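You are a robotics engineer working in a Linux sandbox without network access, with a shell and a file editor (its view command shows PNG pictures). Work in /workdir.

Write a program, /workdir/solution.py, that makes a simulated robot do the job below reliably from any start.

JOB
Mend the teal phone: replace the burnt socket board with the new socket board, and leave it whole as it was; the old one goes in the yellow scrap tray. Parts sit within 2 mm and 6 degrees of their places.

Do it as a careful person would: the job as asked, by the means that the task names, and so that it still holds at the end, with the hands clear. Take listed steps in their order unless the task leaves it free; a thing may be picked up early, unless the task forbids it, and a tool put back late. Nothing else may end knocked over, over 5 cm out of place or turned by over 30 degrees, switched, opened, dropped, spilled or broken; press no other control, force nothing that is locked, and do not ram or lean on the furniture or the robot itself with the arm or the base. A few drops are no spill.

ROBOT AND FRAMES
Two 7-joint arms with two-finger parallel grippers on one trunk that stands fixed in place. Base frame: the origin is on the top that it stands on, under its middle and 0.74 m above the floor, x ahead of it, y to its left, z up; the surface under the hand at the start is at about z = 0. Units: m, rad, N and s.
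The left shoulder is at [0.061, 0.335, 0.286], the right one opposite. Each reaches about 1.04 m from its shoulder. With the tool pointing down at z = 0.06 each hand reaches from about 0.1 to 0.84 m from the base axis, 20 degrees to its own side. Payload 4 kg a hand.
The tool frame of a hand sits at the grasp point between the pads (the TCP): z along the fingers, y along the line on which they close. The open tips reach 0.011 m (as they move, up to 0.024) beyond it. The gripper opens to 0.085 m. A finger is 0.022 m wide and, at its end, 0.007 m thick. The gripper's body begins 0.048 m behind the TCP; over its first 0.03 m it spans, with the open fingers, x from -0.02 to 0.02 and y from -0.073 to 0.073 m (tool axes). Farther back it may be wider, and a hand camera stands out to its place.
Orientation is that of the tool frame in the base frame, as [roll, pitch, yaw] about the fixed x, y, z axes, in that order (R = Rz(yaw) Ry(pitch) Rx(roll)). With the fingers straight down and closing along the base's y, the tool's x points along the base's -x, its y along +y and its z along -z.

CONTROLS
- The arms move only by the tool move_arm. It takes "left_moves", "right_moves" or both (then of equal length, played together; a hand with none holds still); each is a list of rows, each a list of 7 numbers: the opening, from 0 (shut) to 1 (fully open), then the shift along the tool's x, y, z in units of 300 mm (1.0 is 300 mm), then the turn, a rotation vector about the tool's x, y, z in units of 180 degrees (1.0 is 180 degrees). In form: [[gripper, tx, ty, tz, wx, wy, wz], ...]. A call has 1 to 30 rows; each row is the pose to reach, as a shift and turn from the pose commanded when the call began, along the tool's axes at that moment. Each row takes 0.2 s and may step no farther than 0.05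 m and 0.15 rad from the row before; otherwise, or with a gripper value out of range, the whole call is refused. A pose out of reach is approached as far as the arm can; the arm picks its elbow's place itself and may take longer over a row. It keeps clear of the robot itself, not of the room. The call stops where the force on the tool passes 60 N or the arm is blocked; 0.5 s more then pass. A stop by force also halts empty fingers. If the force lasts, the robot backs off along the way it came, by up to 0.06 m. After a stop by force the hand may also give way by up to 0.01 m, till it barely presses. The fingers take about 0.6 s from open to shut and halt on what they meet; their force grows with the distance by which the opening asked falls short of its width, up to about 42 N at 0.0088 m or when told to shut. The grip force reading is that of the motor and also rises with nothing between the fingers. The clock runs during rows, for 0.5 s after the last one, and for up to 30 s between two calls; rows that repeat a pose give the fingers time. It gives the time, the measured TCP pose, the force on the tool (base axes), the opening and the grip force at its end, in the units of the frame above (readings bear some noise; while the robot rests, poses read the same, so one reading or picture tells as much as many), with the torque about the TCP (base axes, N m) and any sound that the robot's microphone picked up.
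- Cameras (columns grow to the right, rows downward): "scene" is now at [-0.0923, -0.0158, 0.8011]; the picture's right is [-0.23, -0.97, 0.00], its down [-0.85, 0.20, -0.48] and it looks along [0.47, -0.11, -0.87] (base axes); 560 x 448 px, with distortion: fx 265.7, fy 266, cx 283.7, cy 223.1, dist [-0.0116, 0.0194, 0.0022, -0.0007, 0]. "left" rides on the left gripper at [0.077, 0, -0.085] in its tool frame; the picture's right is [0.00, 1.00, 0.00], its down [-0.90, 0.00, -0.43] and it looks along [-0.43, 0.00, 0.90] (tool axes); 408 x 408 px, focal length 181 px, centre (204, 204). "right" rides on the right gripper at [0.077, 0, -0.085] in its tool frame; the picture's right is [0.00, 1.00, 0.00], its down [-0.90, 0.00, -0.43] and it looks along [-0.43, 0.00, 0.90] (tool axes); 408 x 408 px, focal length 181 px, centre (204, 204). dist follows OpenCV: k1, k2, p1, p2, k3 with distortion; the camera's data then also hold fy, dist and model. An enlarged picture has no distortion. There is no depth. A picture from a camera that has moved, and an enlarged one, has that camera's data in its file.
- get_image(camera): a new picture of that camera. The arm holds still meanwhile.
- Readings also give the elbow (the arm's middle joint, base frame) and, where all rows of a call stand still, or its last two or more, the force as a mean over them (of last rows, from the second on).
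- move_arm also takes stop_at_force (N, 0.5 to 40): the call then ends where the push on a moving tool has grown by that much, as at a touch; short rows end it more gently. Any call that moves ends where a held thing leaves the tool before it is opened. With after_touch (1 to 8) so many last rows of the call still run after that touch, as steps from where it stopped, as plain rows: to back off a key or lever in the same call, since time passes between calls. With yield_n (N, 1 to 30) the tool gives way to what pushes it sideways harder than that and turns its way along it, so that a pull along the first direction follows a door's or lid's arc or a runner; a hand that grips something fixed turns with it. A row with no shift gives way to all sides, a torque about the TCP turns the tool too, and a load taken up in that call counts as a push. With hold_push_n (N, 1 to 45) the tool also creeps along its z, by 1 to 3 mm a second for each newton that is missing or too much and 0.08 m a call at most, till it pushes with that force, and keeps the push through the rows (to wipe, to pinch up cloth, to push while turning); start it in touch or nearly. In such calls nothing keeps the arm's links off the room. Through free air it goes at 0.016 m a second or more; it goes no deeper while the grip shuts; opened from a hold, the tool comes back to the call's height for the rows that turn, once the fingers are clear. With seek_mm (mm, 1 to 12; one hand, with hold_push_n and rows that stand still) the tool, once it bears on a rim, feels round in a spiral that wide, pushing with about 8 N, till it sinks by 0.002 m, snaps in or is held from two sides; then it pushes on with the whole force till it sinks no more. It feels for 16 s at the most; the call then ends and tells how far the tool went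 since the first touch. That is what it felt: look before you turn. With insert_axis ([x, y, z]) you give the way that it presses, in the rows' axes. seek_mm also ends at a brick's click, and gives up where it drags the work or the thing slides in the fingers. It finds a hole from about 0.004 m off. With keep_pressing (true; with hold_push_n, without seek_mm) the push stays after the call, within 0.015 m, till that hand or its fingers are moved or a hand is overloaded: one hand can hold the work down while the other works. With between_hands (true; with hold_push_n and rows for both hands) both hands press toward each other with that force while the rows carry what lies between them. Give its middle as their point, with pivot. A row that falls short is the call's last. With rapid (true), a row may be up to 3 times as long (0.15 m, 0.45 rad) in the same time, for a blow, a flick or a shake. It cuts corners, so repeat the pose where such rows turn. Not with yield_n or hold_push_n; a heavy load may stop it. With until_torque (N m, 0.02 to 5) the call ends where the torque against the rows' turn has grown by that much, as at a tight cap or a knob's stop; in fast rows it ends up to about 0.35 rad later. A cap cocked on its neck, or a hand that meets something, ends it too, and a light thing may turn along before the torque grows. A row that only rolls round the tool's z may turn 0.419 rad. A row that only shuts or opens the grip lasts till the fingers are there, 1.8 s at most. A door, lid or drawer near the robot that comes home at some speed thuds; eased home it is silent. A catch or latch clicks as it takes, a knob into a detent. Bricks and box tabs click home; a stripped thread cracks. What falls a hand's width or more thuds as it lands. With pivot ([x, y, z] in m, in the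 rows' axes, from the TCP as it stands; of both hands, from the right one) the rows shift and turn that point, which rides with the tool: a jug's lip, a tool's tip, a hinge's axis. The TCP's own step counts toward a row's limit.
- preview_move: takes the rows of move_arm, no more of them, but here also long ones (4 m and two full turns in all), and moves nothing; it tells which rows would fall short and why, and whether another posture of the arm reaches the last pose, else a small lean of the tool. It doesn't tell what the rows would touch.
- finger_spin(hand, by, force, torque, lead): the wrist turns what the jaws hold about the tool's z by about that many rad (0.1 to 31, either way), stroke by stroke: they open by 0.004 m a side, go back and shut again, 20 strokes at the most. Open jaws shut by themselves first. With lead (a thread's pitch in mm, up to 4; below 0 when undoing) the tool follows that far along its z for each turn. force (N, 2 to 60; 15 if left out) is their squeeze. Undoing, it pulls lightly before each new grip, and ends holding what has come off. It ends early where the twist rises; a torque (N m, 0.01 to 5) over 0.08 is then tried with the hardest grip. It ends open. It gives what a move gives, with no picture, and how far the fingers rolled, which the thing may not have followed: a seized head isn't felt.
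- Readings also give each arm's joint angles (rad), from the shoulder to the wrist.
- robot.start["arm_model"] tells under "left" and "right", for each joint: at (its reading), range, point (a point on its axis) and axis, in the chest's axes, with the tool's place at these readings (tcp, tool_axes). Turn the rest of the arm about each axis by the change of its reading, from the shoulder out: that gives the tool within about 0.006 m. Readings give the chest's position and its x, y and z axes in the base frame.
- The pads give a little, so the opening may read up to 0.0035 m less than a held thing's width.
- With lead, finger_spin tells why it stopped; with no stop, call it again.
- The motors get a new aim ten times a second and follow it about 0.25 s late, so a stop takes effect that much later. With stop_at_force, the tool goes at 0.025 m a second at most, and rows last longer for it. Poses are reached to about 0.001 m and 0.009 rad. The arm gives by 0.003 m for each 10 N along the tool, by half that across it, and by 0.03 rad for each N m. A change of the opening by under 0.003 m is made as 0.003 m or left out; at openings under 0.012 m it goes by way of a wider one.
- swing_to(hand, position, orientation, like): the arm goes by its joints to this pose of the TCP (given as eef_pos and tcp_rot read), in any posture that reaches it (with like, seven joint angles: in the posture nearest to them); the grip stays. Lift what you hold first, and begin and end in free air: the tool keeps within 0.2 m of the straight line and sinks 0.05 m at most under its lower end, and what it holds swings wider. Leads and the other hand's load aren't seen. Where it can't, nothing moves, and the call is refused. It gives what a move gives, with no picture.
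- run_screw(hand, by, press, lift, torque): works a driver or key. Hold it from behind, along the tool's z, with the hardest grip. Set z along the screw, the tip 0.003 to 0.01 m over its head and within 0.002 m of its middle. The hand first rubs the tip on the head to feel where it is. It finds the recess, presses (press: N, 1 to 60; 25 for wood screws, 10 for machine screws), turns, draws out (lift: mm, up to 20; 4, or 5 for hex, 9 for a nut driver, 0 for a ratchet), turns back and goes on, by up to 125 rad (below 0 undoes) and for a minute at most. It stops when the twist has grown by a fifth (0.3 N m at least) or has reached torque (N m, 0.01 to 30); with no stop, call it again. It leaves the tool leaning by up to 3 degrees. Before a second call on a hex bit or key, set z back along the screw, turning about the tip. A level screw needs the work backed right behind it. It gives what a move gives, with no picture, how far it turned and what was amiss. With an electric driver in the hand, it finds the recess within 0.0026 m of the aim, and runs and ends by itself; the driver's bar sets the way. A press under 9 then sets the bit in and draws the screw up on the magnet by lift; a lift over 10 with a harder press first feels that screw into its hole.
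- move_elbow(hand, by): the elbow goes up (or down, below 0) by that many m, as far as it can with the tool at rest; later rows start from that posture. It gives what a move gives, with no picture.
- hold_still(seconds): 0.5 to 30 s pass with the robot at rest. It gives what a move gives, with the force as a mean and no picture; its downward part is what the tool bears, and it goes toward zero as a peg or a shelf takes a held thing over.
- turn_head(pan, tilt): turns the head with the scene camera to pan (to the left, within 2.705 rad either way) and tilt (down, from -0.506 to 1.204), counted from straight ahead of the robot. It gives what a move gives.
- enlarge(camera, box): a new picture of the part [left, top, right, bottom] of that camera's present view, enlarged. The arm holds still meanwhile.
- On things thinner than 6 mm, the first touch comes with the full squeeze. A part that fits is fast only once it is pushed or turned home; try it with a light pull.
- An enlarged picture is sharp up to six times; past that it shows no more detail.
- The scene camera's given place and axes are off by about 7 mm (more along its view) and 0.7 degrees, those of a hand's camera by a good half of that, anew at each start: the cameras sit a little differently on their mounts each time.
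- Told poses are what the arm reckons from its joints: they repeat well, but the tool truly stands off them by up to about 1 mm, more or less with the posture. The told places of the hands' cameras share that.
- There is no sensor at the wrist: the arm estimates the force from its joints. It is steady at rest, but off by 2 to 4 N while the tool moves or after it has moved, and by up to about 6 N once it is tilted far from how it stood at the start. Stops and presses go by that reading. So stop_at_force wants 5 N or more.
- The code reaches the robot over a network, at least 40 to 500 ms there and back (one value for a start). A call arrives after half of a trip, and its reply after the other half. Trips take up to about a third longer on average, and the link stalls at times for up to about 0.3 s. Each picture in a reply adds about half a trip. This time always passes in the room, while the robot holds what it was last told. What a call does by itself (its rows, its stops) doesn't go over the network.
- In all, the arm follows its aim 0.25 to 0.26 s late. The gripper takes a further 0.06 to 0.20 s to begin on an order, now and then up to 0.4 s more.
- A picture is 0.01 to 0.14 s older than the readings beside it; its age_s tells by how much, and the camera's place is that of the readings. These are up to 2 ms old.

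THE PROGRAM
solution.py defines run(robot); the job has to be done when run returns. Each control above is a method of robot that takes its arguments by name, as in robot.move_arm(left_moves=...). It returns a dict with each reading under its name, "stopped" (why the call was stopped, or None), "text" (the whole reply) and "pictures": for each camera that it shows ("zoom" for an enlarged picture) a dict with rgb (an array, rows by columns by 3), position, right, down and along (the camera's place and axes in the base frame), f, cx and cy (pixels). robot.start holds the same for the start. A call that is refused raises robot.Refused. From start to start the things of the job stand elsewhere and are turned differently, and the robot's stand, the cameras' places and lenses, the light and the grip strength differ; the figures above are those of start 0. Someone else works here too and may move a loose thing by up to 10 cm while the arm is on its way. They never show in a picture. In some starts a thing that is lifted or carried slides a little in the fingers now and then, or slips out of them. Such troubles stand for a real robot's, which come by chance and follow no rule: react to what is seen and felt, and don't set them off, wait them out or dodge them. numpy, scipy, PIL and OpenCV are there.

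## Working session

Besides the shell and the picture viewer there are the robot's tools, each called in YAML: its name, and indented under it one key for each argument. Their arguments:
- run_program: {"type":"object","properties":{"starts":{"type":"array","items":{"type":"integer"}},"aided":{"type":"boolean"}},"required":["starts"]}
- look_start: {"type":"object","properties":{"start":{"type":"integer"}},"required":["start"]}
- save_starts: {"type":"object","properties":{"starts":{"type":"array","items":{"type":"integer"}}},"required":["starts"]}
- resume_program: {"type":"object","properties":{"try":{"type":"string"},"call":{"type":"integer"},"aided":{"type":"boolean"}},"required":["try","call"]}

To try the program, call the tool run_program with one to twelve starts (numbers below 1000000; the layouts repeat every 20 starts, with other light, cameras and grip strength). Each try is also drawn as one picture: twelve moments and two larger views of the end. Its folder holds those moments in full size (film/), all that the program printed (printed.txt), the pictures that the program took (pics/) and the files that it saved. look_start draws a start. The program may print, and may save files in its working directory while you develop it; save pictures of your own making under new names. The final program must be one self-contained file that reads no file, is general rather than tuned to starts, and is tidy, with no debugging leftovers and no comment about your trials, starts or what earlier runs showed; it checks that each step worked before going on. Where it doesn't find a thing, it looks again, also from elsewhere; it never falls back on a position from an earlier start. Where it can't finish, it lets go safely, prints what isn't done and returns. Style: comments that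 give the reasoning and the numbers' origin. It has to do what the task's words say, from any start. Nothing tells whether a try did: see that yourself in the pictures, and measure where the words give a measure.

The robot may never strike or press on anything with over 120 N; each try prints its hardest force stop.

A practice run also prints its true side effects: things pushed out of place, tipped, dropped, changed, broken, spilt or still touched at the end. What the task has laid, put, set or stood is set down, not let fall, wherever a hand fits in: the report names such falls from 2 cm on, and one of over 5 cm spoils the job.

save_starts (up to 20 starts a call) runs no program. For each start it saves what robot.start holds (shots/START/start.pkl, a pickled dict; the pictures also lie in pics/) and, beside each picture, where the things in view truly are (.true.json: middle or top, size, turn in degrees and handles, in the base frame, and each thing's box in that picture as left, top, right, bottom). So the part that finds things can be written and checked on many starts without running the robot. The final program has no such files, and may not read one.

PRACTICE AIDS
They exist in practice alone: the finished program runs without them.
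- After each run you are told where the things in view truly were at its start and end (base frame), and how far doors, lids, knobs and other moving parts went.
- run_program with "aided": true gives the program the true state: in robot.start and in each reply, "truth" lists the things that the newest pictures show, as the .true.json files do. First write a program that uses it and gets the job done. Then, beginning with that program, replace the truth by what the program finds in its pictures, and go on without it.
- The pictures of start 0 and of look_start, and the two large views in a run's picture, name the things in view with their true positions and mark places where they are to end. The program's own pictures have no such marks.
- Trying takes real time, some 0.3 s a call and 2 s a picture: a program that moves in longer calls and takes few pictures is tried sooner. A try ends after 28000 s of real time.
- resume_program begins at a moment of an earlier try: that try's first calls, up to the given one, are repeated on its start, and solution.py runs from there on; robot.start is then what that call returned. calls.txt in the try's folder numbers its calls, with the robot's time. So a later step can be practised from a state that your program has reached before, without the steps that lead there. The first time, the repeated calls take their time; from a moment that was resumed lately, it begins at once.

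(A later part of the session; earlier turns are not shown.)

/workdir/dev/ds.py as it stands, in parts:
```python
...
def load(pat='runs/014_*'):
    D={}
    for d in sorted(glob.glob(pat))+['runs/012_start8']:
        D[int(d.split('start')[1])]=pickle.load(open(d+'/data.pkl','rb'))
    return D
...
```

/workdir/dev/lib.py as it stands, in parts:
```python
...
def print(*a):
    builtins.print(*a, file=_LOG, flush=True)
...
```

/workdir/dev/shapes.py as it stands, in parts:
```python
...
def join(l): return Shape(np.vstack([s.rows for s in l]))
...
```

```bash
cd /workdir && cat -n dev/sol.py | sed -n 420,900p; cat dev/hook.py; cat dev/r1.py
```

```text
   420	
   421	
   422	class Thing:
   423	    """Something to be found by its shape; size is in mm along its x, y and z."""
   424	
   425	    def __init__(self, name, shape, size):
   426	        self.name, self.shape = name, shape
   427	        self.size = np.multiply(size, MM)
   428	        self.radius = np.hypot(*self.size[:2]) / 2
   429	        self.pose = None
   430	
   431	    def corners(self, T):
   432	        return carry(T, list(itertools.product((-0.5, 0.5), (-0.5, 0.5), (-1, 0))) * self.size)
   433	
   434	    def yaws(self, about=0.0, span=np.pi):
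   435	        """Steps that move its ends by 2.5 mm, which the search tolerates."""
   436	        n = int(np.ceil(span * self.radius / (2.5 * MM)))
   437	        return about + np.linspace(-span, span, 2 * n + 1)
   438	
   439	
   440	class Part(Thing):
   441	    """A part of the phone, gripped across its y.
   442	
   443	    seat is its x and z in the phone, grip the x at which the fingers take it and
   444	    the depth of their tips under its top, gap the room on either side of it
   445	    between the open fingers, and thumb the x at which to press it till it snaps;
   446	    all in mm.
   447	    """
   448	
   449	    def __init__(self, name, shape, size, seat, grip, gap, thumb=None):
   450	        super().__init__(name, shape, size)
   451	        self.width = self.size[1]
   452	        self.opening = self.width + 2 * gap * MM
   453	        self.seat = flat(seat[0] * MM, 0, seat[1] * MM)
   454	        self.grip = flat(grip[0] * MM, 0, tip_reach(self.width) - grip[1] * MM) @ DOWN
   455	        self.thumb = None if thumb is None else flat(thumb * MM, 0, tip_reach(0)) @ DOWN
   456	
   457	
   458	# ---------------------------------------------------------------- moving
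   459	
   460	FULL_OPENING = 0.085
   461	
   462	
   463	class Hand:
   464	    """One arm: at is where its TCP is, aim where it was last sent."""
   465	
   466	    def __init__(self, robot, side):
   467	        self.robot, self.side = robot, side
   468	        self.read(robot.start)
   469	        self.aim, self.opening = self.at, FULL_OPENING
   470	
   471	    def read(self, reply):
   472	        self.at = pose(reply[self.side + "_eef_pos"],
   473	                       Rotation.from_euler("xyz", reply[self.side + "_tcp_rot"]).as_rotvec())
   474	        self.width = reply[self.side + "_grip_width"]
   475	        self.force = np.array(reply[self.side + "_force"])
   476	        self.heard = " ".join(l for l in reply["text"].splitlines() if l.startswith("heard"))
   477	
   478	    def move(self, target, step=0.04, **guard):
   479	        """Goes straight to target, step metres a row; tells whether it ran to the end."""
   480	        way = inverse(self.aim) @ target
   481	        shift, turn = way[:3, 3], turn_of(way)
   482	        # A row may turn by 0.15 rad, and a call may have 30 rows.
   483	        n = max(1, int(np.ceil(max(np.linalg.norm(shift) / step, np.linalg.norm(turn) / 0.12))))
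   484	        share = min(1.0, 30 / n)
   485	        rows = [[self.opening / FULL_OPENING, *(shift * k / n / 0.3).tolist(),
   486	                 *(turn * k / n / np.pi).tolist()] for k in range(1, min(n, 30) + 1)]
   487	        reply = self.robot.move_arm(**{self.side + "_moves": rows}, **guard)
   488	        self.read(reply)
   489	        if reply["stopped"] or "out of reach" in reply["text"]:
   490	            self.aim = self.at
   491	            return False
   492	        self.aim = self.aim @ pose(shift * share, turn * share)
   493	        return share == 1.0 or self.move(target, step, **guard)
   494	
   495	    def fingers(self, opening):
   496	        self.opening = opening
   497	        self.move(self.aim)
   498	
   499	    def shift(self, by, step=0.04, **guard):
   500	        return self.move(pose(by) @ self.aim, step, **guard)
   501	
   502	    def settle(self, target):
   503	        """Takes out the up to 1 mm by which friction leaves the tool off its aim."""
   504	        for _ in range(3):
   505	            if within(self.at, target, 0.3 * MM, 0.4 * DEG):
   506	                break
   507	            if not self.move(self.aim @ inverse(self.at) @ target):
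   508	                break
   509	
   510	    def lower(self, z, step, force):
   511	        """Goes down to z, or till it touches; tells how far above z it ends.
   512	
   513	        The force reading wanders by a few newtons, so a stop counts as a touch
   514	        only once the hand gets no farther.
   515	        """
   516	        for _ in range(3):
   517	            before = self.at[2, 3]
   518	            if self.shift((0, 0, z - before), step, stop_at_force=force):
   519	                break
   520	            if self.at[2, 3] < z + 1.5 * MM or self.at[2, 3] > before - 1.0 * MM:
   521	                break
   522	        return self.at[2, 3] - z
   523	
   524	    def swing(self, target, posture):
   525	        self.read(self.robot.swing_to(
   526	            hand=self.side, position=target[:3, 3].tolist(), like=posture,
   527	            orientation=Rotation.from_matrix(target[:3, :3]).as_euler("xyz").tolist()))
   528	        self.aim = target
   529	
   530	
   531	# ---------------------------------------------------------------- the job
   532	
   533	# The phone's top is 35 mm up. At this TCP height a carried part clears it by
   534	# 8 mm or more, and has less than 5 cm to fall if it slips.
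   535	CARRY_HEIGHT = 0.066
   536	EMPTY_HEIGHT = 0.075
   537	# Places to look from; the first one shows the whole working stretch of the bench.
   538	LOOKOUTS = [(0.29, -0.06), (0.22, 0.0), (0.32, -0.2), (0.3, 0.1)]
   539	LOOKOUT_HEIGHT = 0.27
   540	# What a loose part may lie on: the mat or tray, the parts board or holder, the phone.
   541	SUPPORTS = (0.002, 0.013, 0.029)
   542	TRAY_RIM, TRAY_FLOOR = 0.022, 0.004
   543	# The rim of the open body lies this far under the phone's top, and stops the fingertips.
   544	BODY_RIM = 5 * MM
   545	# Turned by more than this, the hand camera would swing toward the leaflet.
   546	MOST_YAW = 100 * DEG
   547	GOOD_FIT = 0.7
   548	
   549	
   550	class Job:
   551	    def __init__(self, robot):
   552	        self.robot = robot
   553	        self.hand = Hand(robot, "right")
   554	        self.whole = robot.start["pictures"]["right"]
   555	        self.mount = inverse(self.hand.at) @ told_camera(self.whole)
   556	        self.correction, self.gain = np.eye(4), np.ones(3)
   557	        self.mat = self.phone = None
   558	        # The part in the fingers, and its pose in the tool's frame.
   559	        self.held = self.hold = None
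   560	        # The back is taken above the body, which is as wide. The loudspeaker is
   561	        # taken short of the battery, and it and the boards down to the body's rim.
   562	        self.back = Part("phone back", BACK, (124, 58, 8), (0, 0), (0, 6), 7, thumb=0)
   563	        self.speaker = Part("loudspeaker", SPEAKER, (30, 46, 6), (-42, -2), (1.5, 3), 4, thumb=5)
   564	        self.burnt = Part("burnt board", BURNT_BOARD, (14, 40, 3), (-51, -3), (0, 2.5), 4)
   565	        self.new = Part("new board", NEW_BOARD, (14, 40, 3), (-51, -3), (0, 2.8), 4)
   566	        self.tray = Thing("scrap tray", TRAY, (90, 110, 22))
   567	
   568	    # ------------------------------------------------------------ looking
   569	
   570	    def picture(self, box=None):
   571	        if box is None:
   572	            return self.robot.get_image(camera="right")["pictures"]["right"]
   573	        return self.robot.enlarge(camera="right", box=[int(v) for v in box])["pictures"]["zoom"]
   574	
   575	    def box_around(self, point, half):
   576	        """The square of the hand camera's picture that spans half metres around point."""
   577	        size = self.whole["rgb"].shape[0]
   578	        local = carry(inverse(self.hand.at @ self.mount @ self.correction), point)
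   579	        scale = self.whole["f"] / local[2]
   580	        # Past six times, an enlargement shows no more.
   581	        reach = round(np.clip(half * scale, size / 12, size / 2))
   582	        u, v = np.clip(np.round(size / 2 + scale * local[:2]), reach, size - reach)
   583	        return u - reach, v - reach, u + reach, v + reach
   584	
   585	    def look(self, box=None):
   586	        picture = self.picture(box)
   587	        view = View(picture, told_camera(picture) @ self.correction, self.gain)
   588	        y, z = self.hand.width / 2, tip_reach(self.hand.width)
   589	        section = [(y, z), (y + 0.007, z), (y + 0.03, z - 0.015), (y + 0.04, z - 0.06), (y, z - 0.06)]
   590	        for side in (-1, 1):
   591	            view.hide(carry(self.hand.at, [(x, side * a, b) for x in (-0.0115, 0.0115)
   592	                                           for a, b in section]))
   593	        return view
   594	
   595	    def spot(self, view, thing, guess, shape=None):
   596	        """The thing's pose if the view shows it near guess, else None."""
   597	        shape = shape or thing.shape
   598	        _, rough = search(view, shape, guess[:3, 3], 0.015, thing.yaws(yaw_of(guess), 10 * DEG), 0.7 * MM)
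   599	        for start in (guess, rough):
   600	            T, share = fit([(view, shape)], start, (3, 3, 3, 0.3, 0.3, 4))
   601	            if share > GOOD_FIT:
   602	                return T
   603	        return None
   604	
   605	    def scan(self, views, thing, middle, half, heights):
   606	        """The likeliest pose of the thing within half of middle, at any yaw, or None."""
   607	        cell = max(1.0 * MM, thing.radius / 45)
   608	        found = [(*search(view, thing.shape, (*middle, z), half, thing.yaws(), cell, self.mat.covers), view)
   609	                 for view in views for z in heights]
   610	        score, rough, view = max(found, key=lambda f: f[0])
   611	        if score < 0.45:
   612	            return None
   613	        return fit([(view, thing.shape)], rough, (4, 4, 4, 0.3, 0.3, 4), (3, 2, 1.5))[0]
   614	
   615	    def survey(self, thing, heights):
   616	        """Yields where the thing seems to be, as seen from one lookout after another."""
   617	        size = self.whole["rgb"].shape[0]
   618	        # Beyond the upper 56 % of the picture lie only the gripper and the leaflet.
   619	        part = round(0.56 * size)
   620	        for x, y in LOOKOUTS:
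   621	            self.travel(flat(x, y, LOOKOUT_HEIGHT) @ DOWN, FULL_OPENING)
   622	            views = [self.look()]
   623	            self.mat = Mat(views[0])
   624	            if thing.radius < 0.04:
   625	                views = [self.look((left, 0, left + part, part)) for left in (0, size - part)]
   626	            guess = self.scan(views, thing, BENCH, BENCH_HALF, heights)
   627	            if guess is not None:
   628	                yield guess
   629	
   630	    def view_of(self, part, T):
   631	        """Looks at a part from 30 mm above its grip, the fingers open and clear of all."""
   632	        tool = levelled(self.grip_pose(part, T)) @ DOWN
   633	        self.travel(at_height(tool, max(tool[2, 3] + 0.03, EMPTY_HEIGHT)), part.opening)
   634	        return self.look(self.box_around(T[:3, 3], part.radius + 0.018))
   635	
   636	    def find(self, part):
   637	        """Ends above the part, with its pose fresh from a picture taken there."""
   638	        heights = part.size[2] + np.array(SUPPORTS)
   639	        known = [] if part.pose is None else [part.pose]
   640	        for guess in itertools.chain(known, self.survey(part, heights)):
   641	            for _ in range(3):
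   642	                view = self.view_of(part, guess)
   643	                found = self.spot(view, part, guess)
   644	                if found is None:
   645	                    found = self.scan([view], part, guess[:2, 3], 0.04, heights)
   646	                    if found is None:
   647	                        break
   648	                elif within(found, guess, 8 * MM, 8 * DEG):
   649	                    part.pose = found
   650	                    return view
   651	                guess = found
   652	        raise Setback(f"the {part.name} isn't to be seen")
   653	
   654	    def check_phone(self, view):
   655	        """Takes the open phone's pose anew, since the arm's own reckoning drifts by up to 1 mm."""
   656	        T, share = fit([(view, OPEN_PHONE)], self.phone, (1, 1, 0.5, 0.02, 0.02, 0.3))
   657	        if share > GOOD_FIT:
   658	            self.phone = levelled(T)
   659	
   660	    # ------------------------------------------------------------ getting ready
   661	
   662	    def get_ready(self):
   663	        """Moves the left arm aside, gives the right one a roomy posture and maps the mat."""
   664	        left = Hand(self.robot, "left")
   665	        for hand in (left, self.hand):
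   666	            # The hands start above the leaflet, which is 0.265 m high and leans away.
   667	            hand.shift((-0.03, 0, 0.35 - hand.at[2, 3]))
   668	        left.shift(np.array([0.35, 0.4, 0.35]) - left.at[:3, 3])
   669	        # With the elbow up and out, no joint comes near its limit over the bench.
   670	        self.hand.swing(flat(0.33, -0.15, 0.35) @ DOWN, [-0.6, 0.38, -1.6, 1.66, 0.38, 1.5, 2.1])
   671	        self.travel(flat(*LOOKOUTS[0], LOOKOUT_HEIGHT) @ DOWN, FULL_OPENING)
   672	        picture = self.picture()
   673	        # The mat fills most of the picture's upper middle, so it is the median there.
   674	        height, width = picture["rgb"].shape[:2]
   675	        self.gain = MAT / np.median(picture["rgb"][:height * 2 // 5, width // 6:-width // 6], (0, 1))
   676	        self.mat = Mat(View(picture, told_camera(picture), self.gain))
   677	
   678	    def calibrate(self):
   679	        """Measures how the camera truly sits, from the fingers' outline against bare mat."""
   680	        half = (0.055, 0.045)
   681	        for _ in range(3):
   682	            x, y = self.mat.free_spot(half, BENCH)
   683	            # The camera looks ahead at a slant: the mat behind the pads lies 45 mm farther on.
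   684	            self.travel(flat(x - 0.045, y, EMPTY_HEIGHT) @ DOWN, 0.058)
   685	            self.hand.lower(0.05, 0.01, 10)
   686	            pairs = []
   687	            for opening in (0.058, 0.04, 0.024):
   688	                self.hand.fingers(opening)
   689	                picture = self.picture(self.box_around(self.hand.at[:3, 3], opening / 2 + 0.022))
   690	                pads = finger_pads(self.hand.width).moved(inverse(told_camera(picture)) @ self.hand.at)
   691	                pairs.append((View(picture, np.eye(4), self.gain), pads))
   692	            # The camera's told place is off by about 4 mm and 0.4 degrees.
   693	            T, share = fit(pairs, np.eye(4), (4, 4, 4, 0.4, 0.4, 0.4), (10, 8, 5, 3, 1.5, 0.8, 0.6))
   694	            if share > GOOD_FIT:
   695	                self.correction = inverse(T)
   696	                return
   697	            self.mat.take((x, y), (0.03, 0.03))
< truncated lines 279-286 >
...eturn
   706	        raise Stuck("the teal phone isn't to be seen")
   707	
   708	    # ------------------------------------------------------------ handling
   709	
   710	    def check_hold(self):
   711	        # Empty fingers close by the 12 mm that they were told to squeeze.
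   712	        if self.held and self.hand.width < self.held.width - 5 * MM:
   713	            part, self.held = self.held, None
   714	            part.pose = at_height(levelled(self.hand.at @ self.hold), part.size[2])
   715	            raise Setback(f"the {part.name} slipped out of the fingers")
   716	
   717	    def travel(self, target, opening=None):
   718	        """Goes up clear of all that stands on the mat, then across to target."""
   719	        hand = self.hand
   720	        clear = CARRY_HEIGHT if self.held else EMPTY_HEIGHT
   721	        if hand.at[2, 3] < clear - 2 * MM:
   722	            hand.shift((0, 0, clear - hand.at[2, 3]), 0.01)
   723	            self.check_hold()
   724	        if opening is not None:
   725	            hand.opening = opening
   726	        arrived = hand.move(target, 0.025 if self.held else 0.04)
   727	        self.check_hold()
   728	        if not arrived and not within(hand.at, target, 3 * MM, 2 * DEG):
   729	            raise Setback("the arm didn't get to its place")
   730	
   731	    def grip_pose(self, part, T):
   732	        """The tool's pose for gripping the part at T, from its other end if it lies turned round."""
   733	        tool = T @ part.grip
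   734	        return tool if abs(yaw_of(tool)) < MOST_YAW else tool @ pose(turn=(0, 0, np.pi))
   735	
   736	    def pick(self, part):
   737	        hand = self.hand
   738	        view = self.find(part)
   739	        if part in (self.speaker, self.burnt):
   740	            self.check_phone(view)
   741	        tool = self.grip_pose(part, part.pose if tilt_of(part.pose) > 3 * DEG else levelled(part.pose))
   742	        above = raised(tool, 7 * MM)
   743	        hand.move(above, 0.01, stop_at_force=10)
   744	        hand.settle(above)
   745	        if hand.lower(tool[2, 3], 2 * MM, 7) > 1.5 * MM:
   746	            raise Setback(f"the fingers met something above the {part.name}")
   747	        # 12 mm under its width gives the hardest grip.
   748	        hand.fingers(part.width - 12 * MM)
   749	        if abs(hand.width - part.width) > 3 * MM:
   750	            raise Setback(f"the fingers missed the {part.name}")
   751	        self.held, self.hold = part, inverse(hand.at) @ part.pose
   752	        # The arm gives by 3 mm for 10 N, so 12 mm is a pull of up to 40 N on the catches.
   753	        hand.shift((0, 0, 12 * MM), 1.5 * MM)
   754	        self.check_hold()
   755	
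   756	    def let_go(self):
   757	        part, self.held = self.held, None
   758	        part.pose = levelled(self.hand.at @ self.hold)
   759	        self.hand.fingers(part.opening)
   760	
   761	    def set_down(self, floor):
   762	        """Lowers the held part onto a surface at this height; tells whether it got there."""
   763	        hand = self.hand
   764	        tips = carry(hand.at, [(x, 0, tip_reach(hand.width)) for x in (-0.006, 0.006)])
   765	        lowest = min(self.held.corners(hand.at @ self.hold)[:, 2].min(), tips[:, 2].min())
   766	        touch = hand.at[2, 3] - (lowest - floor)
   767	        hand.lower(touch + 5 * MM, 0.01, 9)
   768	        self.check_hold()
   769	        left = hand.lower(touch - 2 * MM, 1.5 * MM, 6)
   770	        self.check_hold()
   771	        return left < 7 * MM
   772	
   773	    def park(self, part):
   774	        """Lays the held part on bare mat, as nearly in line with the phone as the wrist allows."""
   775	        yaw = np.clip(wrap(yaw_of(self.phone @ inverse(self.hold))), -np.pi / 2, np.pi / 2)
   776	        tool = flat(0, 0, CARRY_HEIGHT, yaw) @ DOWN
   777	        fingers = carry(tool, [(x, part.opening / 2 + 0.01, 0) for x in (-0.012, 0.012)])
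   778	        half = abs(np.vstack([part.corners(tool @ self.hold), fingers])[:, :2]).max(0)
   779	        for _ in range(4):
   780	            spot = self.mat.free_spot(half, self.hand.at[:2, 3])
   781	            self.mat.take(spot, half)
   782	            self.travel(flat(*spot, 0) @ tool)
   783	            if self.set_down(0.0):
   784	                self.let_go()
   785	                return
   786	        raise Setback(f"no place on the mat took the {part.name}")
   787	
   788	    def over_tray(self):
   789	        """The tool's pose over the tray's middle, the fingers along its longer side."""
   790	        x, y = self.tray.pose[:2, 3]
   791	        away = np.array([x, y]) - SHOULDER
   792	        lack = TOO_CLOSE + 0.01 - np.linalg.norm(away)
   793	        if lack < 0.01:
   794	            return flat(x, y, CARRY_HEIGHT, wrap(yaw_of(self.tray.pose), np.pi)) @ DOWN
   795	        # Too close to the shoulder, the hand leans so that the wrist, 0.31 m up, stays out.
   796	        lean = pose(turn=(0, np.arcsin(lack / 0.31), 0))
   797	        return flat(x, y, CARRY_HEIGHT, np.arctan2(away[1], away[0])) @ DOWN @ lean
   798	
   799	    def scrap(self, part):
   800	        """Sets the held board down in the tray, which may have been moved meanwhile."""
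   801	        for _ in range(4):
   802	            self.travel(self.over_tray())
   803	            seen = self.scan([self.look()], self.tray, self.tray.pose[:2, 3], 0.13, [TRAY_RIM])
   804	            if seen is None:
   805	                self.tray.pose = None
   806	                raise Setback("the scrap tray has gone from its place")
   807	            moved = np.linalg.norm(seen[:2, 3] - self.tray.pose[:2, 3])
   808	            self.tray.pose = seen
   809	            if moved < 8 * MM and self.set_down(TRAY_FLOOR):
   810	                self.let_go()
   811	                self.travel(at_height(self.hand.aim, EMPTY_HEIGHT))
   812	                view = self.look(self.box_around(part.pose[:3, 3], 0.05))
   813	                if self.spot(view, part, part.pose, BOARD_ON_YELLOW) is None:
   814	                    raise Setback("the burnt board isn't to be seen in the tray")
   815	                return
   816	        raise Setback("the burnt board didn't get down into the tray")
   817	
   818	    def check_grip(self, part):
   819	        """Measures, just above the seat, how the part lies in the fingers."""
   820	        expected = self.hand.at @ self.hold
   821	        middle = (expected[:3, 3] + (self.phone @ part.seat)[:3, 3]) / 2
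   822	        view = self.look(self.box_around(middle, part.radius + 0.018))
   823	        _, rough = search(view, part.shape, expected[:3, 3], 0.012, [yaw_of(expected)], 0.7 * MM)
   824	        # Flat pads fix y, roll and yaw; the part can only slide in x and z, and pitch.
   825	        T, share = max((fit([(view, part.shape)], start, (3, 0.5, 1.0, 0.5, 2, 0.7))
   826	                        for start in (expected, rough)), key=lambda f: f[1])
   827	        if share < GOOD_FIT:
   828	            raise Setback(f"the {part.name} isn't to be made out in the fingers")
   829	        self.hold = inverse(self.hand.at) @ T
   830	        if not within(self.hold, inverse(part.grip), 3.5 * MM, 7 * DEG):
   831	            raise Setback(f"the {part.name} has slid in the fingers")
   832	        if part is not self.back:
   833	            view.hide(part.corners(T))
   834	            self.check_phone(view)
   835	
   836	    def insert(self, part):
   837	        """Lowers the held part into its seat and lets go of it."""
   838	        hand = self.hand
   839	        if abs(yaw_of(DOWN @ self.hold)) > np.pi / 2:
   840	            raise Setback(f"the {part.name} is held the wrong way round")
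   841	        self.travel(at_height(self.phone @ part.seat @ part.grip, CARRY_HEIGHT))
   842	        # The pins take a board that is up to 1.2 mm off, so the retries step by 0.9 mm.
   843	        for nudge in [(0, 0), (0, 0), (0.9, 0), (-0.9, 0), (0, 0.9), (0, -0.9)]:
   844	            hand.move(raised(self.phone @ part.seat @ part.grip, 9 * MM), 0.01, stop_at_force=10)
   845	            self.check_hold()
   846	            self.check_grip(part)
   847	            lies = levelled(DOWN @ self.hold)
   848	            tool = self.phone @ part.seat @ flat(*np.multiply(nudge, MM), 0) @ inverse(lies) @ DOWN
   849	            # The board's pins stand 3.7 mm high, so it is lined up just above them.
   850	            above = raised(tool, 5 * MM)
   851	            hand.move(hand.aim @ inverse(hand.at) @ above, 2 * MM, stop_at_force=8)
   852	            hand.settle(above)
   853	            hand.lower(tool[2, 3] - 1.5 * MM, 1.2 * MM, 6)
   854	            self.check_hold()
   855	            # Catches hold a part 1.2 mm up; on a rim or on the pins' points it stays 3 mm up.
   856	            tips = hand.at[2, 3] - tip_reach(hand.width)
   857	            if (hand.at[2, 3] - tool[2, 3] < (2.2 if part.thumb is not None else 1.5) * MM
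   858	                    or part is self.new and tips < self.phone[2, 3] - BODY_RIM + 0.8 * MM):
   859	                self.let_go()
   860	                return
   861	        raise Setback(f"the {part.name} doesn't go into its seat")
   862	
   863	    def check_seated(self, part, highest):
   864	        """Looks whether the part lies in its seat, at most this much too high."""
   865	        view = self.view_of(part, self.phone @ part.seat)
   866	        if part is not self.back:
   867	            self.check_phone(view)
   868	        seat = self.phone @ part.seat
   869	        T, share = fit([(view, part.shape)], seat, (2, 2, 2, 2, 2, 3), (1.4, 1, 0.8, 0.6))
   870	        off = inverse(seat) @ T
   871	        if (share < GOOD_FIT or np.linalg.norm(off[:2, 3]) > 1.5 * MM or off[2, 3] > highest
   872	                or np.linalg.norm(turn_of(off)) > 4 * DEG):
   873	            raise Setback(f"the {part.name} doesn't lie in its seat")
   874	        part.pose = T
   875	
   876	    def press_home(self, part):
   877	        """Presses with the shut fingertips, since in the grip the part would slide first."""
   878	        hand = self.hand
   879	        touch = self.phone @ part.seat @ part.thumb
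   880	        self.travel(at_height(touch, EMPTY_HEIGHT))
   881	        hand.fingers(0.0)
   882	        hand.move(raised(touch, 4 * MM), 0.01, stop_at_force=10)
   883	        # The arm gives by 3 mm for 10 N; such catches take 45 N at the most.
   884	        for depth in (3, 5.5, 8, 10.5, 13):
   885	            hand.move(raised(touch, -depth * MM), 1.5 * MM)
   886	            if "snap" in hand.heard:
   887	                hand.move(raised(touch, 10 * MM), 0.005)
   888	                return
   889	        hand.move(raised(touch, 10 * MM), 0.005)
   890	        raise Setback(f"the {part.name} didn't snap home")
   891	
   892	    def fit_in(self, part):
   893	        self.insert(part)
   894	        if part.thumb is not None:
   895	            self.check_seated(part, 2.6 * MM)
   896	            self.press_home(part)
   897	        self.check_seated(part, 1.4 * MM)
   898	
   899	    def withdraw(self):
   900	        """Frees the hand without dropping anything, and lifts it clear."""


# ======== DEV HOOK
import pickle as _pk, time as _time, sys as _sys
np.set_printoptions(precision=2, suppress=True, linewidth=220)
_LOG = open('log.txt', 'w')
def _log(*a): print(*a, file=_LOG, flush=True)
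def _six(T): return np.r_[T[:3, 3] / MM, turn_of(T) / DEG]
def _who(n=2):
    f = _sys._getframe(n); names = []
    while f and len(names) < 3:
        if f.f_code.co_name not in ('move', 'shift', '<genexpr>', '<listcomp>', '<lambda>', 'w', 'picture', 'look'): names.append(f.f_code.co_name)
        f = f.f_back
    return '<'.join(names)
class _Robot:
    def __init__(s, r): s._r = r; s.start = r.start; s.Refused = r.Refused; s.n = 0; s.pics = []
    def __getattr__(s, name):
        fn = getattr(s._r, name)
        def w(**k):
            r = fn(**k); s.n += 1
            extra = [l[:170] for l in r['text'].split('\n') if not l.startswith(('left', 'right', 'chest', 'head pan', 'time'))]
            if name in ('move_arm', 'swing_to'):
                R = Rotation.from_euler('xyz', r['right_tcp_rot']).as_matrix() @ DOWN[:3, :3]
                _log(s.n, 't%.0f' % r['time'], _who(), np.array(r['right_eef_pos']) * 1000, np.degrees(Rotation.from_matrix(R).as_rotvec()).round(1), 'F', np.array(r['right_force']), 'w%.1f' % (r['right_grip_width'] * 1000), 'g%.0f' % r['right_gripper_force'], *extra)
            else:
                _log(s.n, 'PIC', _who(), k.get('box'))
                for t in r.get('truth', []):
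                    if 'centre' in t and any(w in t['name'] for w in ('socket', 'phone', 'speaker', 'tray')): _log('      truth', t['name'], t['centre'], t['yaw'], t['tilt'])
            return r
        return w
_fit = fit
def fit(pairs, start, spread, *a):
    T, q = _fit(pairs, start, spread, *a)
    _log('    fit', _who(), 'q%.2f' % q, _six(T), 'd', _six(inverse(start) @ T))
    return T, q
_search = search
def search(*a):
    s, T = _search(*a); _log('    search', _who(), '%.2f' % s, _six(T)); return s, T
_look = Job.look
_PICS = []
def look(self, box=None):
    v = _look(self, box)
    _PICS.append(dict(n=self.robot.n, who=_who(), rgb=np.clip(v.rgb, 0, 255).astype(np.uint8), clear=v.clear > 0, camera=v.camera, f=v.f, centre=v.centre, at=self.hand.at, width=self.hand.width, phone=self.phone))
    return v
Job.look = look
_grip = Job.check_grip
def check_grip(self, part):
    try: _grip(self, part)
    finally: _log('    hold off nominal', _six(part.grip @ self.hold))
Job.check_grip = check_grip
_withdraw = Job.withdraw
def withdraw(self):
    _log('!!!!', _sys.exc_info()[1]); _withdraw(self)
Job.withdraw = withdraw
_run = run
def run(robot):
    try: _run(_Robot(robot))
    finally: _pk.dump(_PICS, open('views.pkl', 'wb'))

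def run(robot):
    robot=_Robot(robot)
    h=Hand(robot,'right'); h.opening=0.054
    rng=np.random.default_rng(0)
    res=[]
    for k in range(36):
        h.move(at_height(h.aim,0.04),0.01); h.fingers(0.054)
        r=robot.enlarge(camera='right',box=[124,150,284,310]) if k==0 or bad else None
        if r:
            t=[t for t in r['truth'] if 'speaker' in t['name']][0]; c=np.array(t['centre']); yaw=np.radians(t['yaw']+90)
        depth=(3.0,2.0,1.3)[k//12]; mode=k%2
        y=c[1]+rng.choice([-1,1])*MM
        T=flat(c[0]+1.5*MM,y,0.0055+tip_reach(0.046)-depth*MM,yaw)@DOWN
        h.move(raised(T,0.008),0.01); h.lower(T[2,3],0.002,7); z0=h.at[2,3]
        if mode==0: h.fingers(0.034)
        else:
            h.read(robot.move_arm(right_moves=[[w/85,0,0,0,0,0,0] for w in (50,46,42,38,34)])); h.opening=0.034
        bad=abs(h.width-0.046)>0.002
        res.append((depth,mode,round(z0*1000,1),round(h.at[2,3]*1000,1),round(h.width*1000,1)))
        c[1]=h.at[1,3]
        h.fingers(0.054)
    for r in sorted(res): _log('RES',*r)
```

```bash
cd /workdir && sed -n 697,707p dev/sol.py; sed -n 899,1000p dev/sol.py; cat runs/015_start1/printed.txt | head -50; ls runs/015_start1
```

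```text
            self.mat.take((x, y), (0.03, 0.03))
        raise Stuck("the fingers can't be made out in the hand camera")

    def find_phone(self):
        for guess in self.survey(self.back, [0.035]):
            self.back.pose = guess
            self.find(self.back)
            self.phone = levelled(self.back.pose)
            return
        raise Stuck("the teal phone isn't to be seen")

    def withdraw(self):
        """Frees the hand without dropping anything, and lifts it clear."""
        if self.held:
            try:
                self.park(self.held)
            except (Setback, Stuck):
                if self.held:
                    self.hand.lower(0.02, 2 * MM, 6)
                    self.let_go()
        elif self.hand.at[2, 3] < CARRY_HEIGHT - 5 * MM:
            self.hand.fingers(min(self.hand.width + 8 * MM, FULL_OPENING))
        self.hand.shift((0, 0, max(EMPTY_HEIGHT - self.hand.at[2, 3], 0)), 0.01)

    def bring(self, part, put):
        """Picks the part up wherever it is and puts it away, starting over after a setback."""
        if part.pose is None and part is not self.new:
            part.pose = self.phone @ part.seat
        for _ in range(8):
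            try:
                if part is self.burnt and self.tray.pose is None:
                    self.tray.pose = next(self.survey(self.tray, [TRAY_RIM]), None)
                    if self.tray.pose is None:
                        raise Setback("the scrap tray isn't to be seen")
                self.pick(part)
                put(part)
                return
            except Setback as setback:
                print(f"Trying again: {setback}.")
                self.withdraw()
        raise Stuck(f"the {part.name} couldn't be brought to its place")


def run(robot):
    job = Job(robot)
    steps = [("get the arms ready", job.get_ready),
             ("measure the hand camera", job.calibrate),
             ("find the phone", job.find_phone),
             ("take the back off", lambda: job.bring(job.back, job.park)),
             ("take the loudspeaker out", lambda: job.bring(job.speaker, job.park)),
             ("put the burnt board in the scrap tray", lambda: job.bring(job.burnt, job.scrap)),
             ("set the new board on its pins", lambda: job.bring(job.new, job.fit_in)),
             ("snap the loudspeaker in", lambda: job.bring(job.speaker, job.fit_in)),
             ("snap the back on", lambda: job.bring(job.back, job.fit_in))]
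    try:
        while steps:
            steps[0][1]()
            steps.pop(0)
        print("The phone is mended.")
    except (Setback, Stuck, robot.Refused) as trouble:
        print(f"Stopped: {trouble}. Not done: {'; '.join(name for name, _ in steps)}.")
        job.withdraw()
    job.hand.shift((0, 0, max(0.18 - job.hand.at[2, 3], 0)))
Trying again: the fingers missed the loudspeaker.
Trying again: the fingers missed the phone back.
Trying again: the phone back has slid in the fingers.
The phone is mended.
calls.txt
film
film.png
log.txt
pics
printed.txt
solution.py
views.pkl
```

View /workdir/start0/pics/000_scene.png

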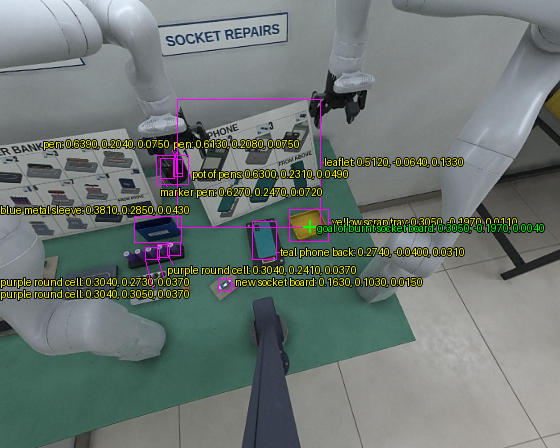

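View /workdir/runs/015_start1/film.png

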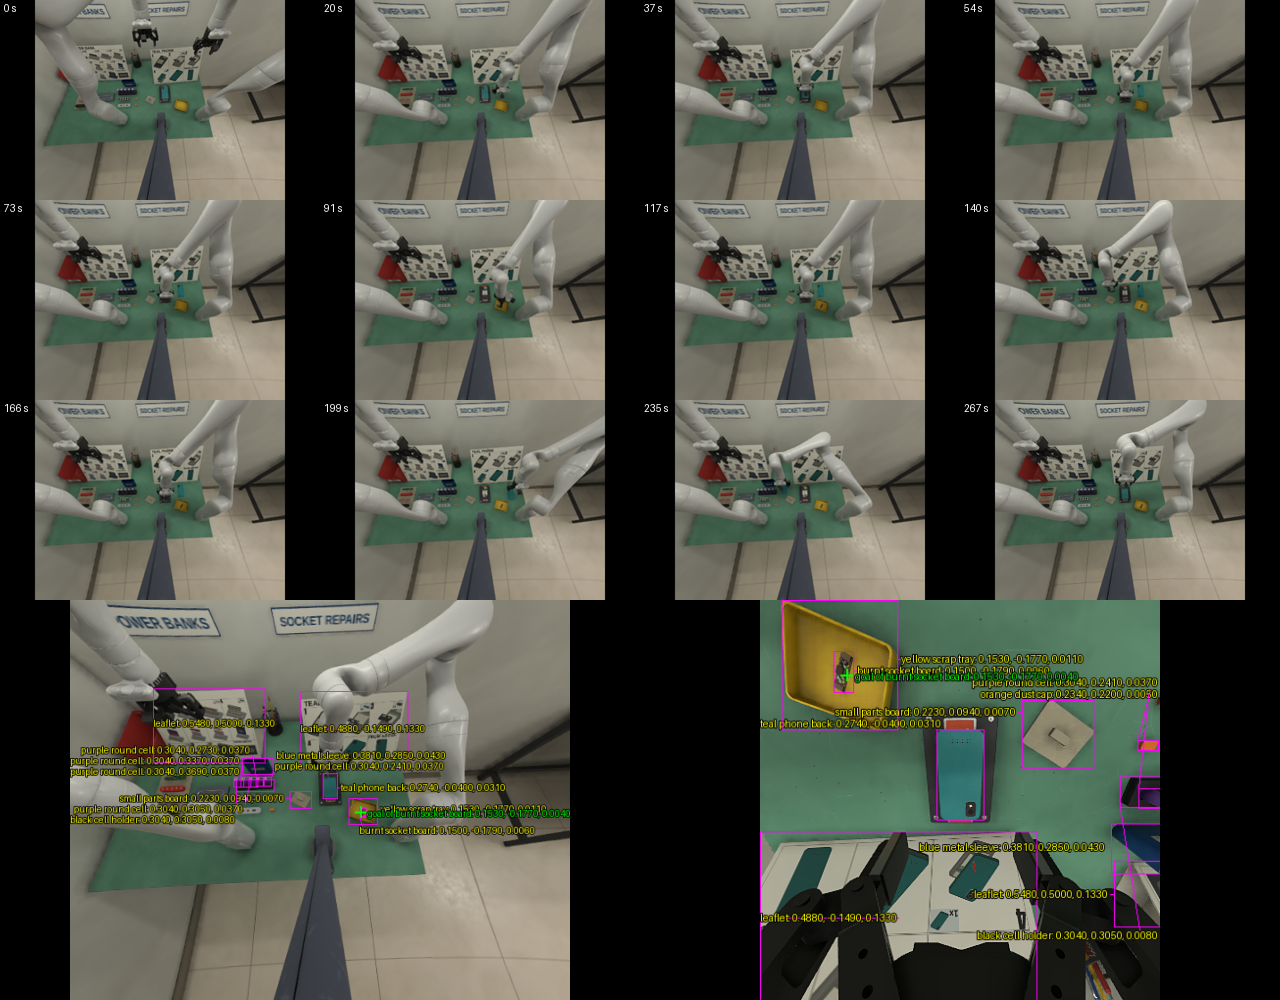

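```bash
cd /workdir && python3 - <<'E'
import json,glob
for s in range(20):
    fs=glob.glob(f'shots/{s}/pics/*scene.true.json')+glob.glob(f'shots/{s}/*scene*.true.json')
    d=json.load(open(fs[0]))
    if isinstance(d,dict): d=d.get('things',d)
    out=[]
    for t in d:
        if any(w in t['name'] for w in ('phone back','new socket','tray','leaflet')) and 'centre' in t:
            out.append(f"{t['name'].split()[-1]} {t['centre'][0]:.3f},{t['centre'][1]:.3f} y{t.get('yaw')}")
    print(s,' | '.join(out))
E
grep -v "fit \|search " runs/015_start1/log.txt | sed -n 20,75p | cut -c1-170
```

```text
0 board 0.163,0.103 y-63.0 | back 0.274,-0.040 y-90.0 | leaflet 0.512,-0.064 y-78.0 | tray 0.305,-0.197 y-84.0
1 board 0.223,0.094 y-119.0 | back 0.274,-0.040 y-90.0 | leaflet 0.488,-0.149 y-87.0 | tray 0.153,-0.177 y-110.0
2 board 0.192,-0.100 y-119.0 | back 0.324,-0.140 y-90.0 | tray 0.360,-0.313 y-73.0 | leaflet 0.588,-0.251 y-96.0
3 board 0.317,0.138 y-75.0 | back 0.274,-0.040 y-90.0 | leaflet 0.549,-0.149 y-92.0
4 board 0.128,0.075 y-122.0 | back 0.274,-0.040 y-90.0 | leaflet 0.528,-0.096 y-81.0 | tray 0.214,-0.232 y-99.0
5 board 0.178,0.097 y-105.0 | back 0.274,-0.040 y-90.0 | leaflet 0.485,-0.099 y-92.0 | tray 0.287,-0.180 y-65.0
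6 board 0.164,0.060 y-80.0 | back 0.274,-0.040 y-90.0 | leaflet 0.554,-0.165 y-89.0 | tray 0.292,-0.238 y-83.0
7 board 0.199,0.118 y-113.0 | back 0.274,-0.040 y-90.0 | leaflet 0.483,-0.144 y-99.0
8 board 0.280,0.093 y-83.0 | back 0.324,-0.090 y-90.0 | leaflet 0.566,-0.181 y-89.0
9 board 0.218,0.126 y-80.0 | back 0.274,-0.040 y-90.0 | leaflet 0.511,-0.141 y-85.0 | tray 0.220,-0.210 y-112.0
10 board 0.380,0.120 y-68.0 | back 0.324,-0.040 y-90.0 | leaflet 0.550,-0.143 y-88.0
11 board 0.258,0.035 y-109.0 | back 0.324,-0.090 y-90.0 | leaflet 0.542,-0.103 y-94.0 | tray 0.279,-0.288 y-53.0
12 board 0.324,0.094 y-65.0 | back 0.324,-0.090 y-90.0 | leaflet 0.586,-0.103 y-92.0
13 board 0.230,0.126 y-60.0 | back 0.274,-0.040 y-90.0 | leaflet 0.488,-0.108 y-86.0
14 board 0.358,0.105 y-71.0 | back 0.324,-0.040 y-90.0 | leaflet 0.610,-0.146 y-89.0
15 board 0.218,0.090 y-98.0 | back 0.274,-0.040 y-90.0 | leaflet 0.564,-0.100 y-88.0 | tray 0.336,-0.193 y-71.0
16 board 0.173,0.088 y-73.0 | back 0.274,-0.040 y-90.0 | leaflet 0.475,-0.091 y-92.0 | tray 0.192,-0.215 y-113.0
17 board 0.269,0.060 y-111.0 | back 0.274,-0.090 y-90.0 | leaflet 0.495,-0.097 y-94.0 | tray 0.261,-0.236 y-126.0
18 board 0.246,0.086 y-105.0 | back 0.274,-0.040 y-90.0 | leaflet 0.547,-0.108 y-88.0
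19 board 0.289,0.086 y-127.0 | back 0.274,-0.040 y-90.0 | leaflet 0.528,-0.132 y-103.0 | tray 0.227,-0.240 y-110.0
20 t30 travel<view_of<find [274.3 -40.   78.1] [ 0.2 -0.1  0.4] F [0.3 1.  1.6] w72.4 g0
21 PIC view_of<find<pick [96, 116, 312, 332]
22 t32 pick<bring<run [274.2 -40.2  54.7] [0.1 0.  0.3] F [-0.2  1.1  1.4] w72.4 g0
23 t33 lower<pick<bring [273.8 -39.9  48.4] [0.2 0.  0.4] F [-1.   2.4  0.8] w72.4 g0
24 t34 fingers<pick<bring [273.8 -40.1  48.6] [ 0.1 -0.  -0.2] F [-1.1  1.7  1.7] w58.0 g42
25 t36 pick<bring<run [274.1 -40.   59.9] [ 0.2 -0.  -0.1] F [-1.3  0.4 -0.8] w58.0 g42 heard: pop
26 t37 travel<park<bring [273.8 -40.2  66.4] [ 0.1 -0.1 -0.1] F [-1.2  0.2 -0.7] w58.0 g42
27 t39 travel<park<bring [ 301.1 -190.7   65.8] [-0.1  0.  -0.1] F [-0.1  1.2  0.2] w58.0 g42
28 t41 lower<set_down<park [ 301.4 -189.5   28. ] [-0.2  0.  -0.1] F [0.6 1.2 0.2] w58.0 g41
29 t43 lower<set_down<park [ 301.9 -190.    21.8] [-0.2  0.  -0.1] F [-0.2  1.   0.1] w58.0 g42
30 t44 fingers<let_go<park [ 301.9 -190.1   21.9] [-0.2  0.  -0.1] F [-0.2  0.7  0.3] w72.1 g0
31 t46 travel<view_of<find [ 301.9 -189.5   75.1] [-0.2  0.  -0.1] F [ 0.6  1.3 -0.4] w72.1 g0
32 t47 travel<view_of<find [232.1 -39.6  80.8] [-0.4 -0.1 -0.2] F [0.7 2.3 0.1] w54.0 g0
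33 PIC view_of<find<pick [149, 167, 259, 277]
34 t49 pick<bring<run [232.7 -40.1  57.7] [-0.2  0.  -0.1] F [0.3 1.6 0.2] w54.0 g0
35 t50 settle<pick<bring [233.6 -39.6  58.8] [ 0.3 -0.  -0.1] F [0.5 1.2 0. ] w54.0 g0
36 t50 settle<pick<bring [232.5 -40.3  57.9] [-0.2 -0.   0.4] F [0.9 0.5 0. ] w54.0 g0
37 t51 settle<pick<bring [233.4 -40.6  58.7] [ 0.2 -0.  -0.1] F [0.6 0.1 0.1] w54.0 g0
38 t53 lower<pick<bring [233.2 -40.3  50.4] [ 0.2 -0.  -0.1] F [-0.5  0.8  0.6] w54.0 g0
39 t54 fingers<pick<bring [233.2 -40.3  50.8] [ 0.2 -0.  -0.1] F [-0.5  0.3  1.6] w46.0 g42 heard: pop
40 t56 pick<bring<run [233.3 -39.2  62.6] [ 0.3 -0.  -0.1] F [ 0.9  1.  -1.1] w46.0 g42
41 t57 travel<park<bring [233.6 -40.1  66.6] [ 0.3 -0.  -0.1] F [ 1.   1.4 -0.7] w46.0 g42
42 t59 travel<park<bring [311.1  77.5  65.3] [ 0.1  0.1 -0.1] F [-0.6  0.6  0.3] w46.0 g42
43 t61 lower<set_down<park [311.4  77.9  29. ] [ 0.2 -0.  -0.1] F [-1.6  0.7  0.1] w46.0 g42
44 t62 lower<set_down<park [311.9  77.9  23.5] [ 0.2 -0.  -0.1] F [-1.6  1.1  2.5] w46.0 g41
45 t63 fingers<let_go<park [311.7  77.9  22.6] [ 0.2 -0.  -0.1] F [-1.3  1.4 -0.1] w54.0 g0
46 t65 travel<survey<bring [311.3  77.8  75.9] [ 0.2 -0.  -0.1] F [ 0.5  1.7 -0.9] w54.0 g0
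47 t67 travel<survey<bring [289.1 -59.8 269.4] [ 0.3 -0.1 -0. ] F [ 0.   2.5 -1.2] w85.3 g0
48 PIC survey<bring<run None
49 t70 travel<view_of<find [222.2 -40.7  81. ] [ 0.   0.1 -0.1] F [-0.4  1.9 -0.5] w48.0 g0
50 PIC view_of<find<pick [158, 175, 252, 269]
51 t72 pick<bring<run [222.4 -40.7  59.2] [0.  0.1 0. ] F [-0.2  1.3  0.3] w48.0 g0
52 t73 settle<pick<bring [222.5 -39.4  59.2] [-0.   0.1  0.5] F [0.4 0.9 0.1] w48.0 g0
53 t74 settle<pick<bring [222.2 -40.5  58. ] [ 0.  -0.4 -0.1] F [0.  1.7 0. ] w48.0 g0
54 t74 settle<pick<bring [222.9 -40.2  59.6] [-0.   0.1  0.2] F [-0.6  1.  -0.1] w48.0 g0
55 t76 lower<pick<bring [222.7 -39.6  51.8] [0.1 0.1 0.4] F [-0.2  0.8  0.5] w48.0 g0
56 t77 fingers<pick<bring [222.7 -39.6  52. ] [-0.   0.1  0.4] F [0.  0.6 1.3] w40.0 g42
57 t79 pick<bring<run [223.2 -40.1  63.6] [0.1 0.1 0.4] F [-0.8  0.7 -0.1] w40.0 g42
58 t80 travel<scrap<bring [223.2 -40.3  65.7] [0.1 0.1 0.4] F [-1.7  0.2 -0.4] w40.0 g41
59 t82 travel<scrap<bring [ 151.9 -175.1   65.3] [-7.8 13.6 60.1] F [0.9 1.4 0.3] w40.0 g42
60 PIC scrap<bring<run None
61 t85 lower<set_down<scrap [ 151.1 -174.7   32.5] [-7.7 13.8 60.1] F [0.1 1.1 1.8] w40.0 g42
62 t87 lower<set_down<scrap [ 152.  -174.5   28.6] [-7.7 13.7 60.2] F [-0.3  0.9  1.8] w40.0 g41 stopped in row 5 (right hand): the force on the tool changed by as much a
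63 t88 lower<set_down<scrap [ 152.  -174.4   28.6] [-7.8 13.7 60.1] F [-0.7  0.7  1.5] w40.0 g42 stopped in row 2 (right hand): the force on the tool changed by as much a
64 t89 fingers<let_go<scrap [ 151.9 -174.5   28.5] [-7.8 13.7 60.1] F [-0.1  1.3  0. ] w48.4 g0
65 t91 travel<scrap<bring [ 151.9 -174.9   75.8] [-7.7 13.7 60. ] F [-1.   1.6 -2.5] w48.4 g0
66 t92 travel<scrap<bring [ 151.8 -174.7   75.6] [-7.8 13.8 60.1] F [-1.2  1.3 -2.7] w48.4 g0
67 PIC scrap<bring<run [150, 172, 256, 278]
68 t94 travel<survey<find [290.  -59.7 270.4] [-0.  -0.1 -0.3] F [-0.7  2.1 -0.9] w85.3 g0
69 PIC survey<find<pick None
70 PIC survey<find<pick [0, 0, 228, 228]
71 PIC survey<find<pick [180, 0, 408, 228]
72 t104 travel<view_of<find [219.8  93.5  74.2] [ -0.2  -0.1 -30.4] F [-1.3  1.6 -0.7] w48.4 g0
73 PIC view_of<find<pick [160, 171, 250, 261]
74 t106 pick<bring<run [223.6  93.   40.1] [ -0.2  -0.1 -29.3] F [ 1.  -0.2  0. ] w48.4 g0
75 t107 settle<pick<bring [223.9  93.6  41.2] [  0.2   0.1 -29.3] F [ 1.1  0.3 -0.8] w48.4 g0
```

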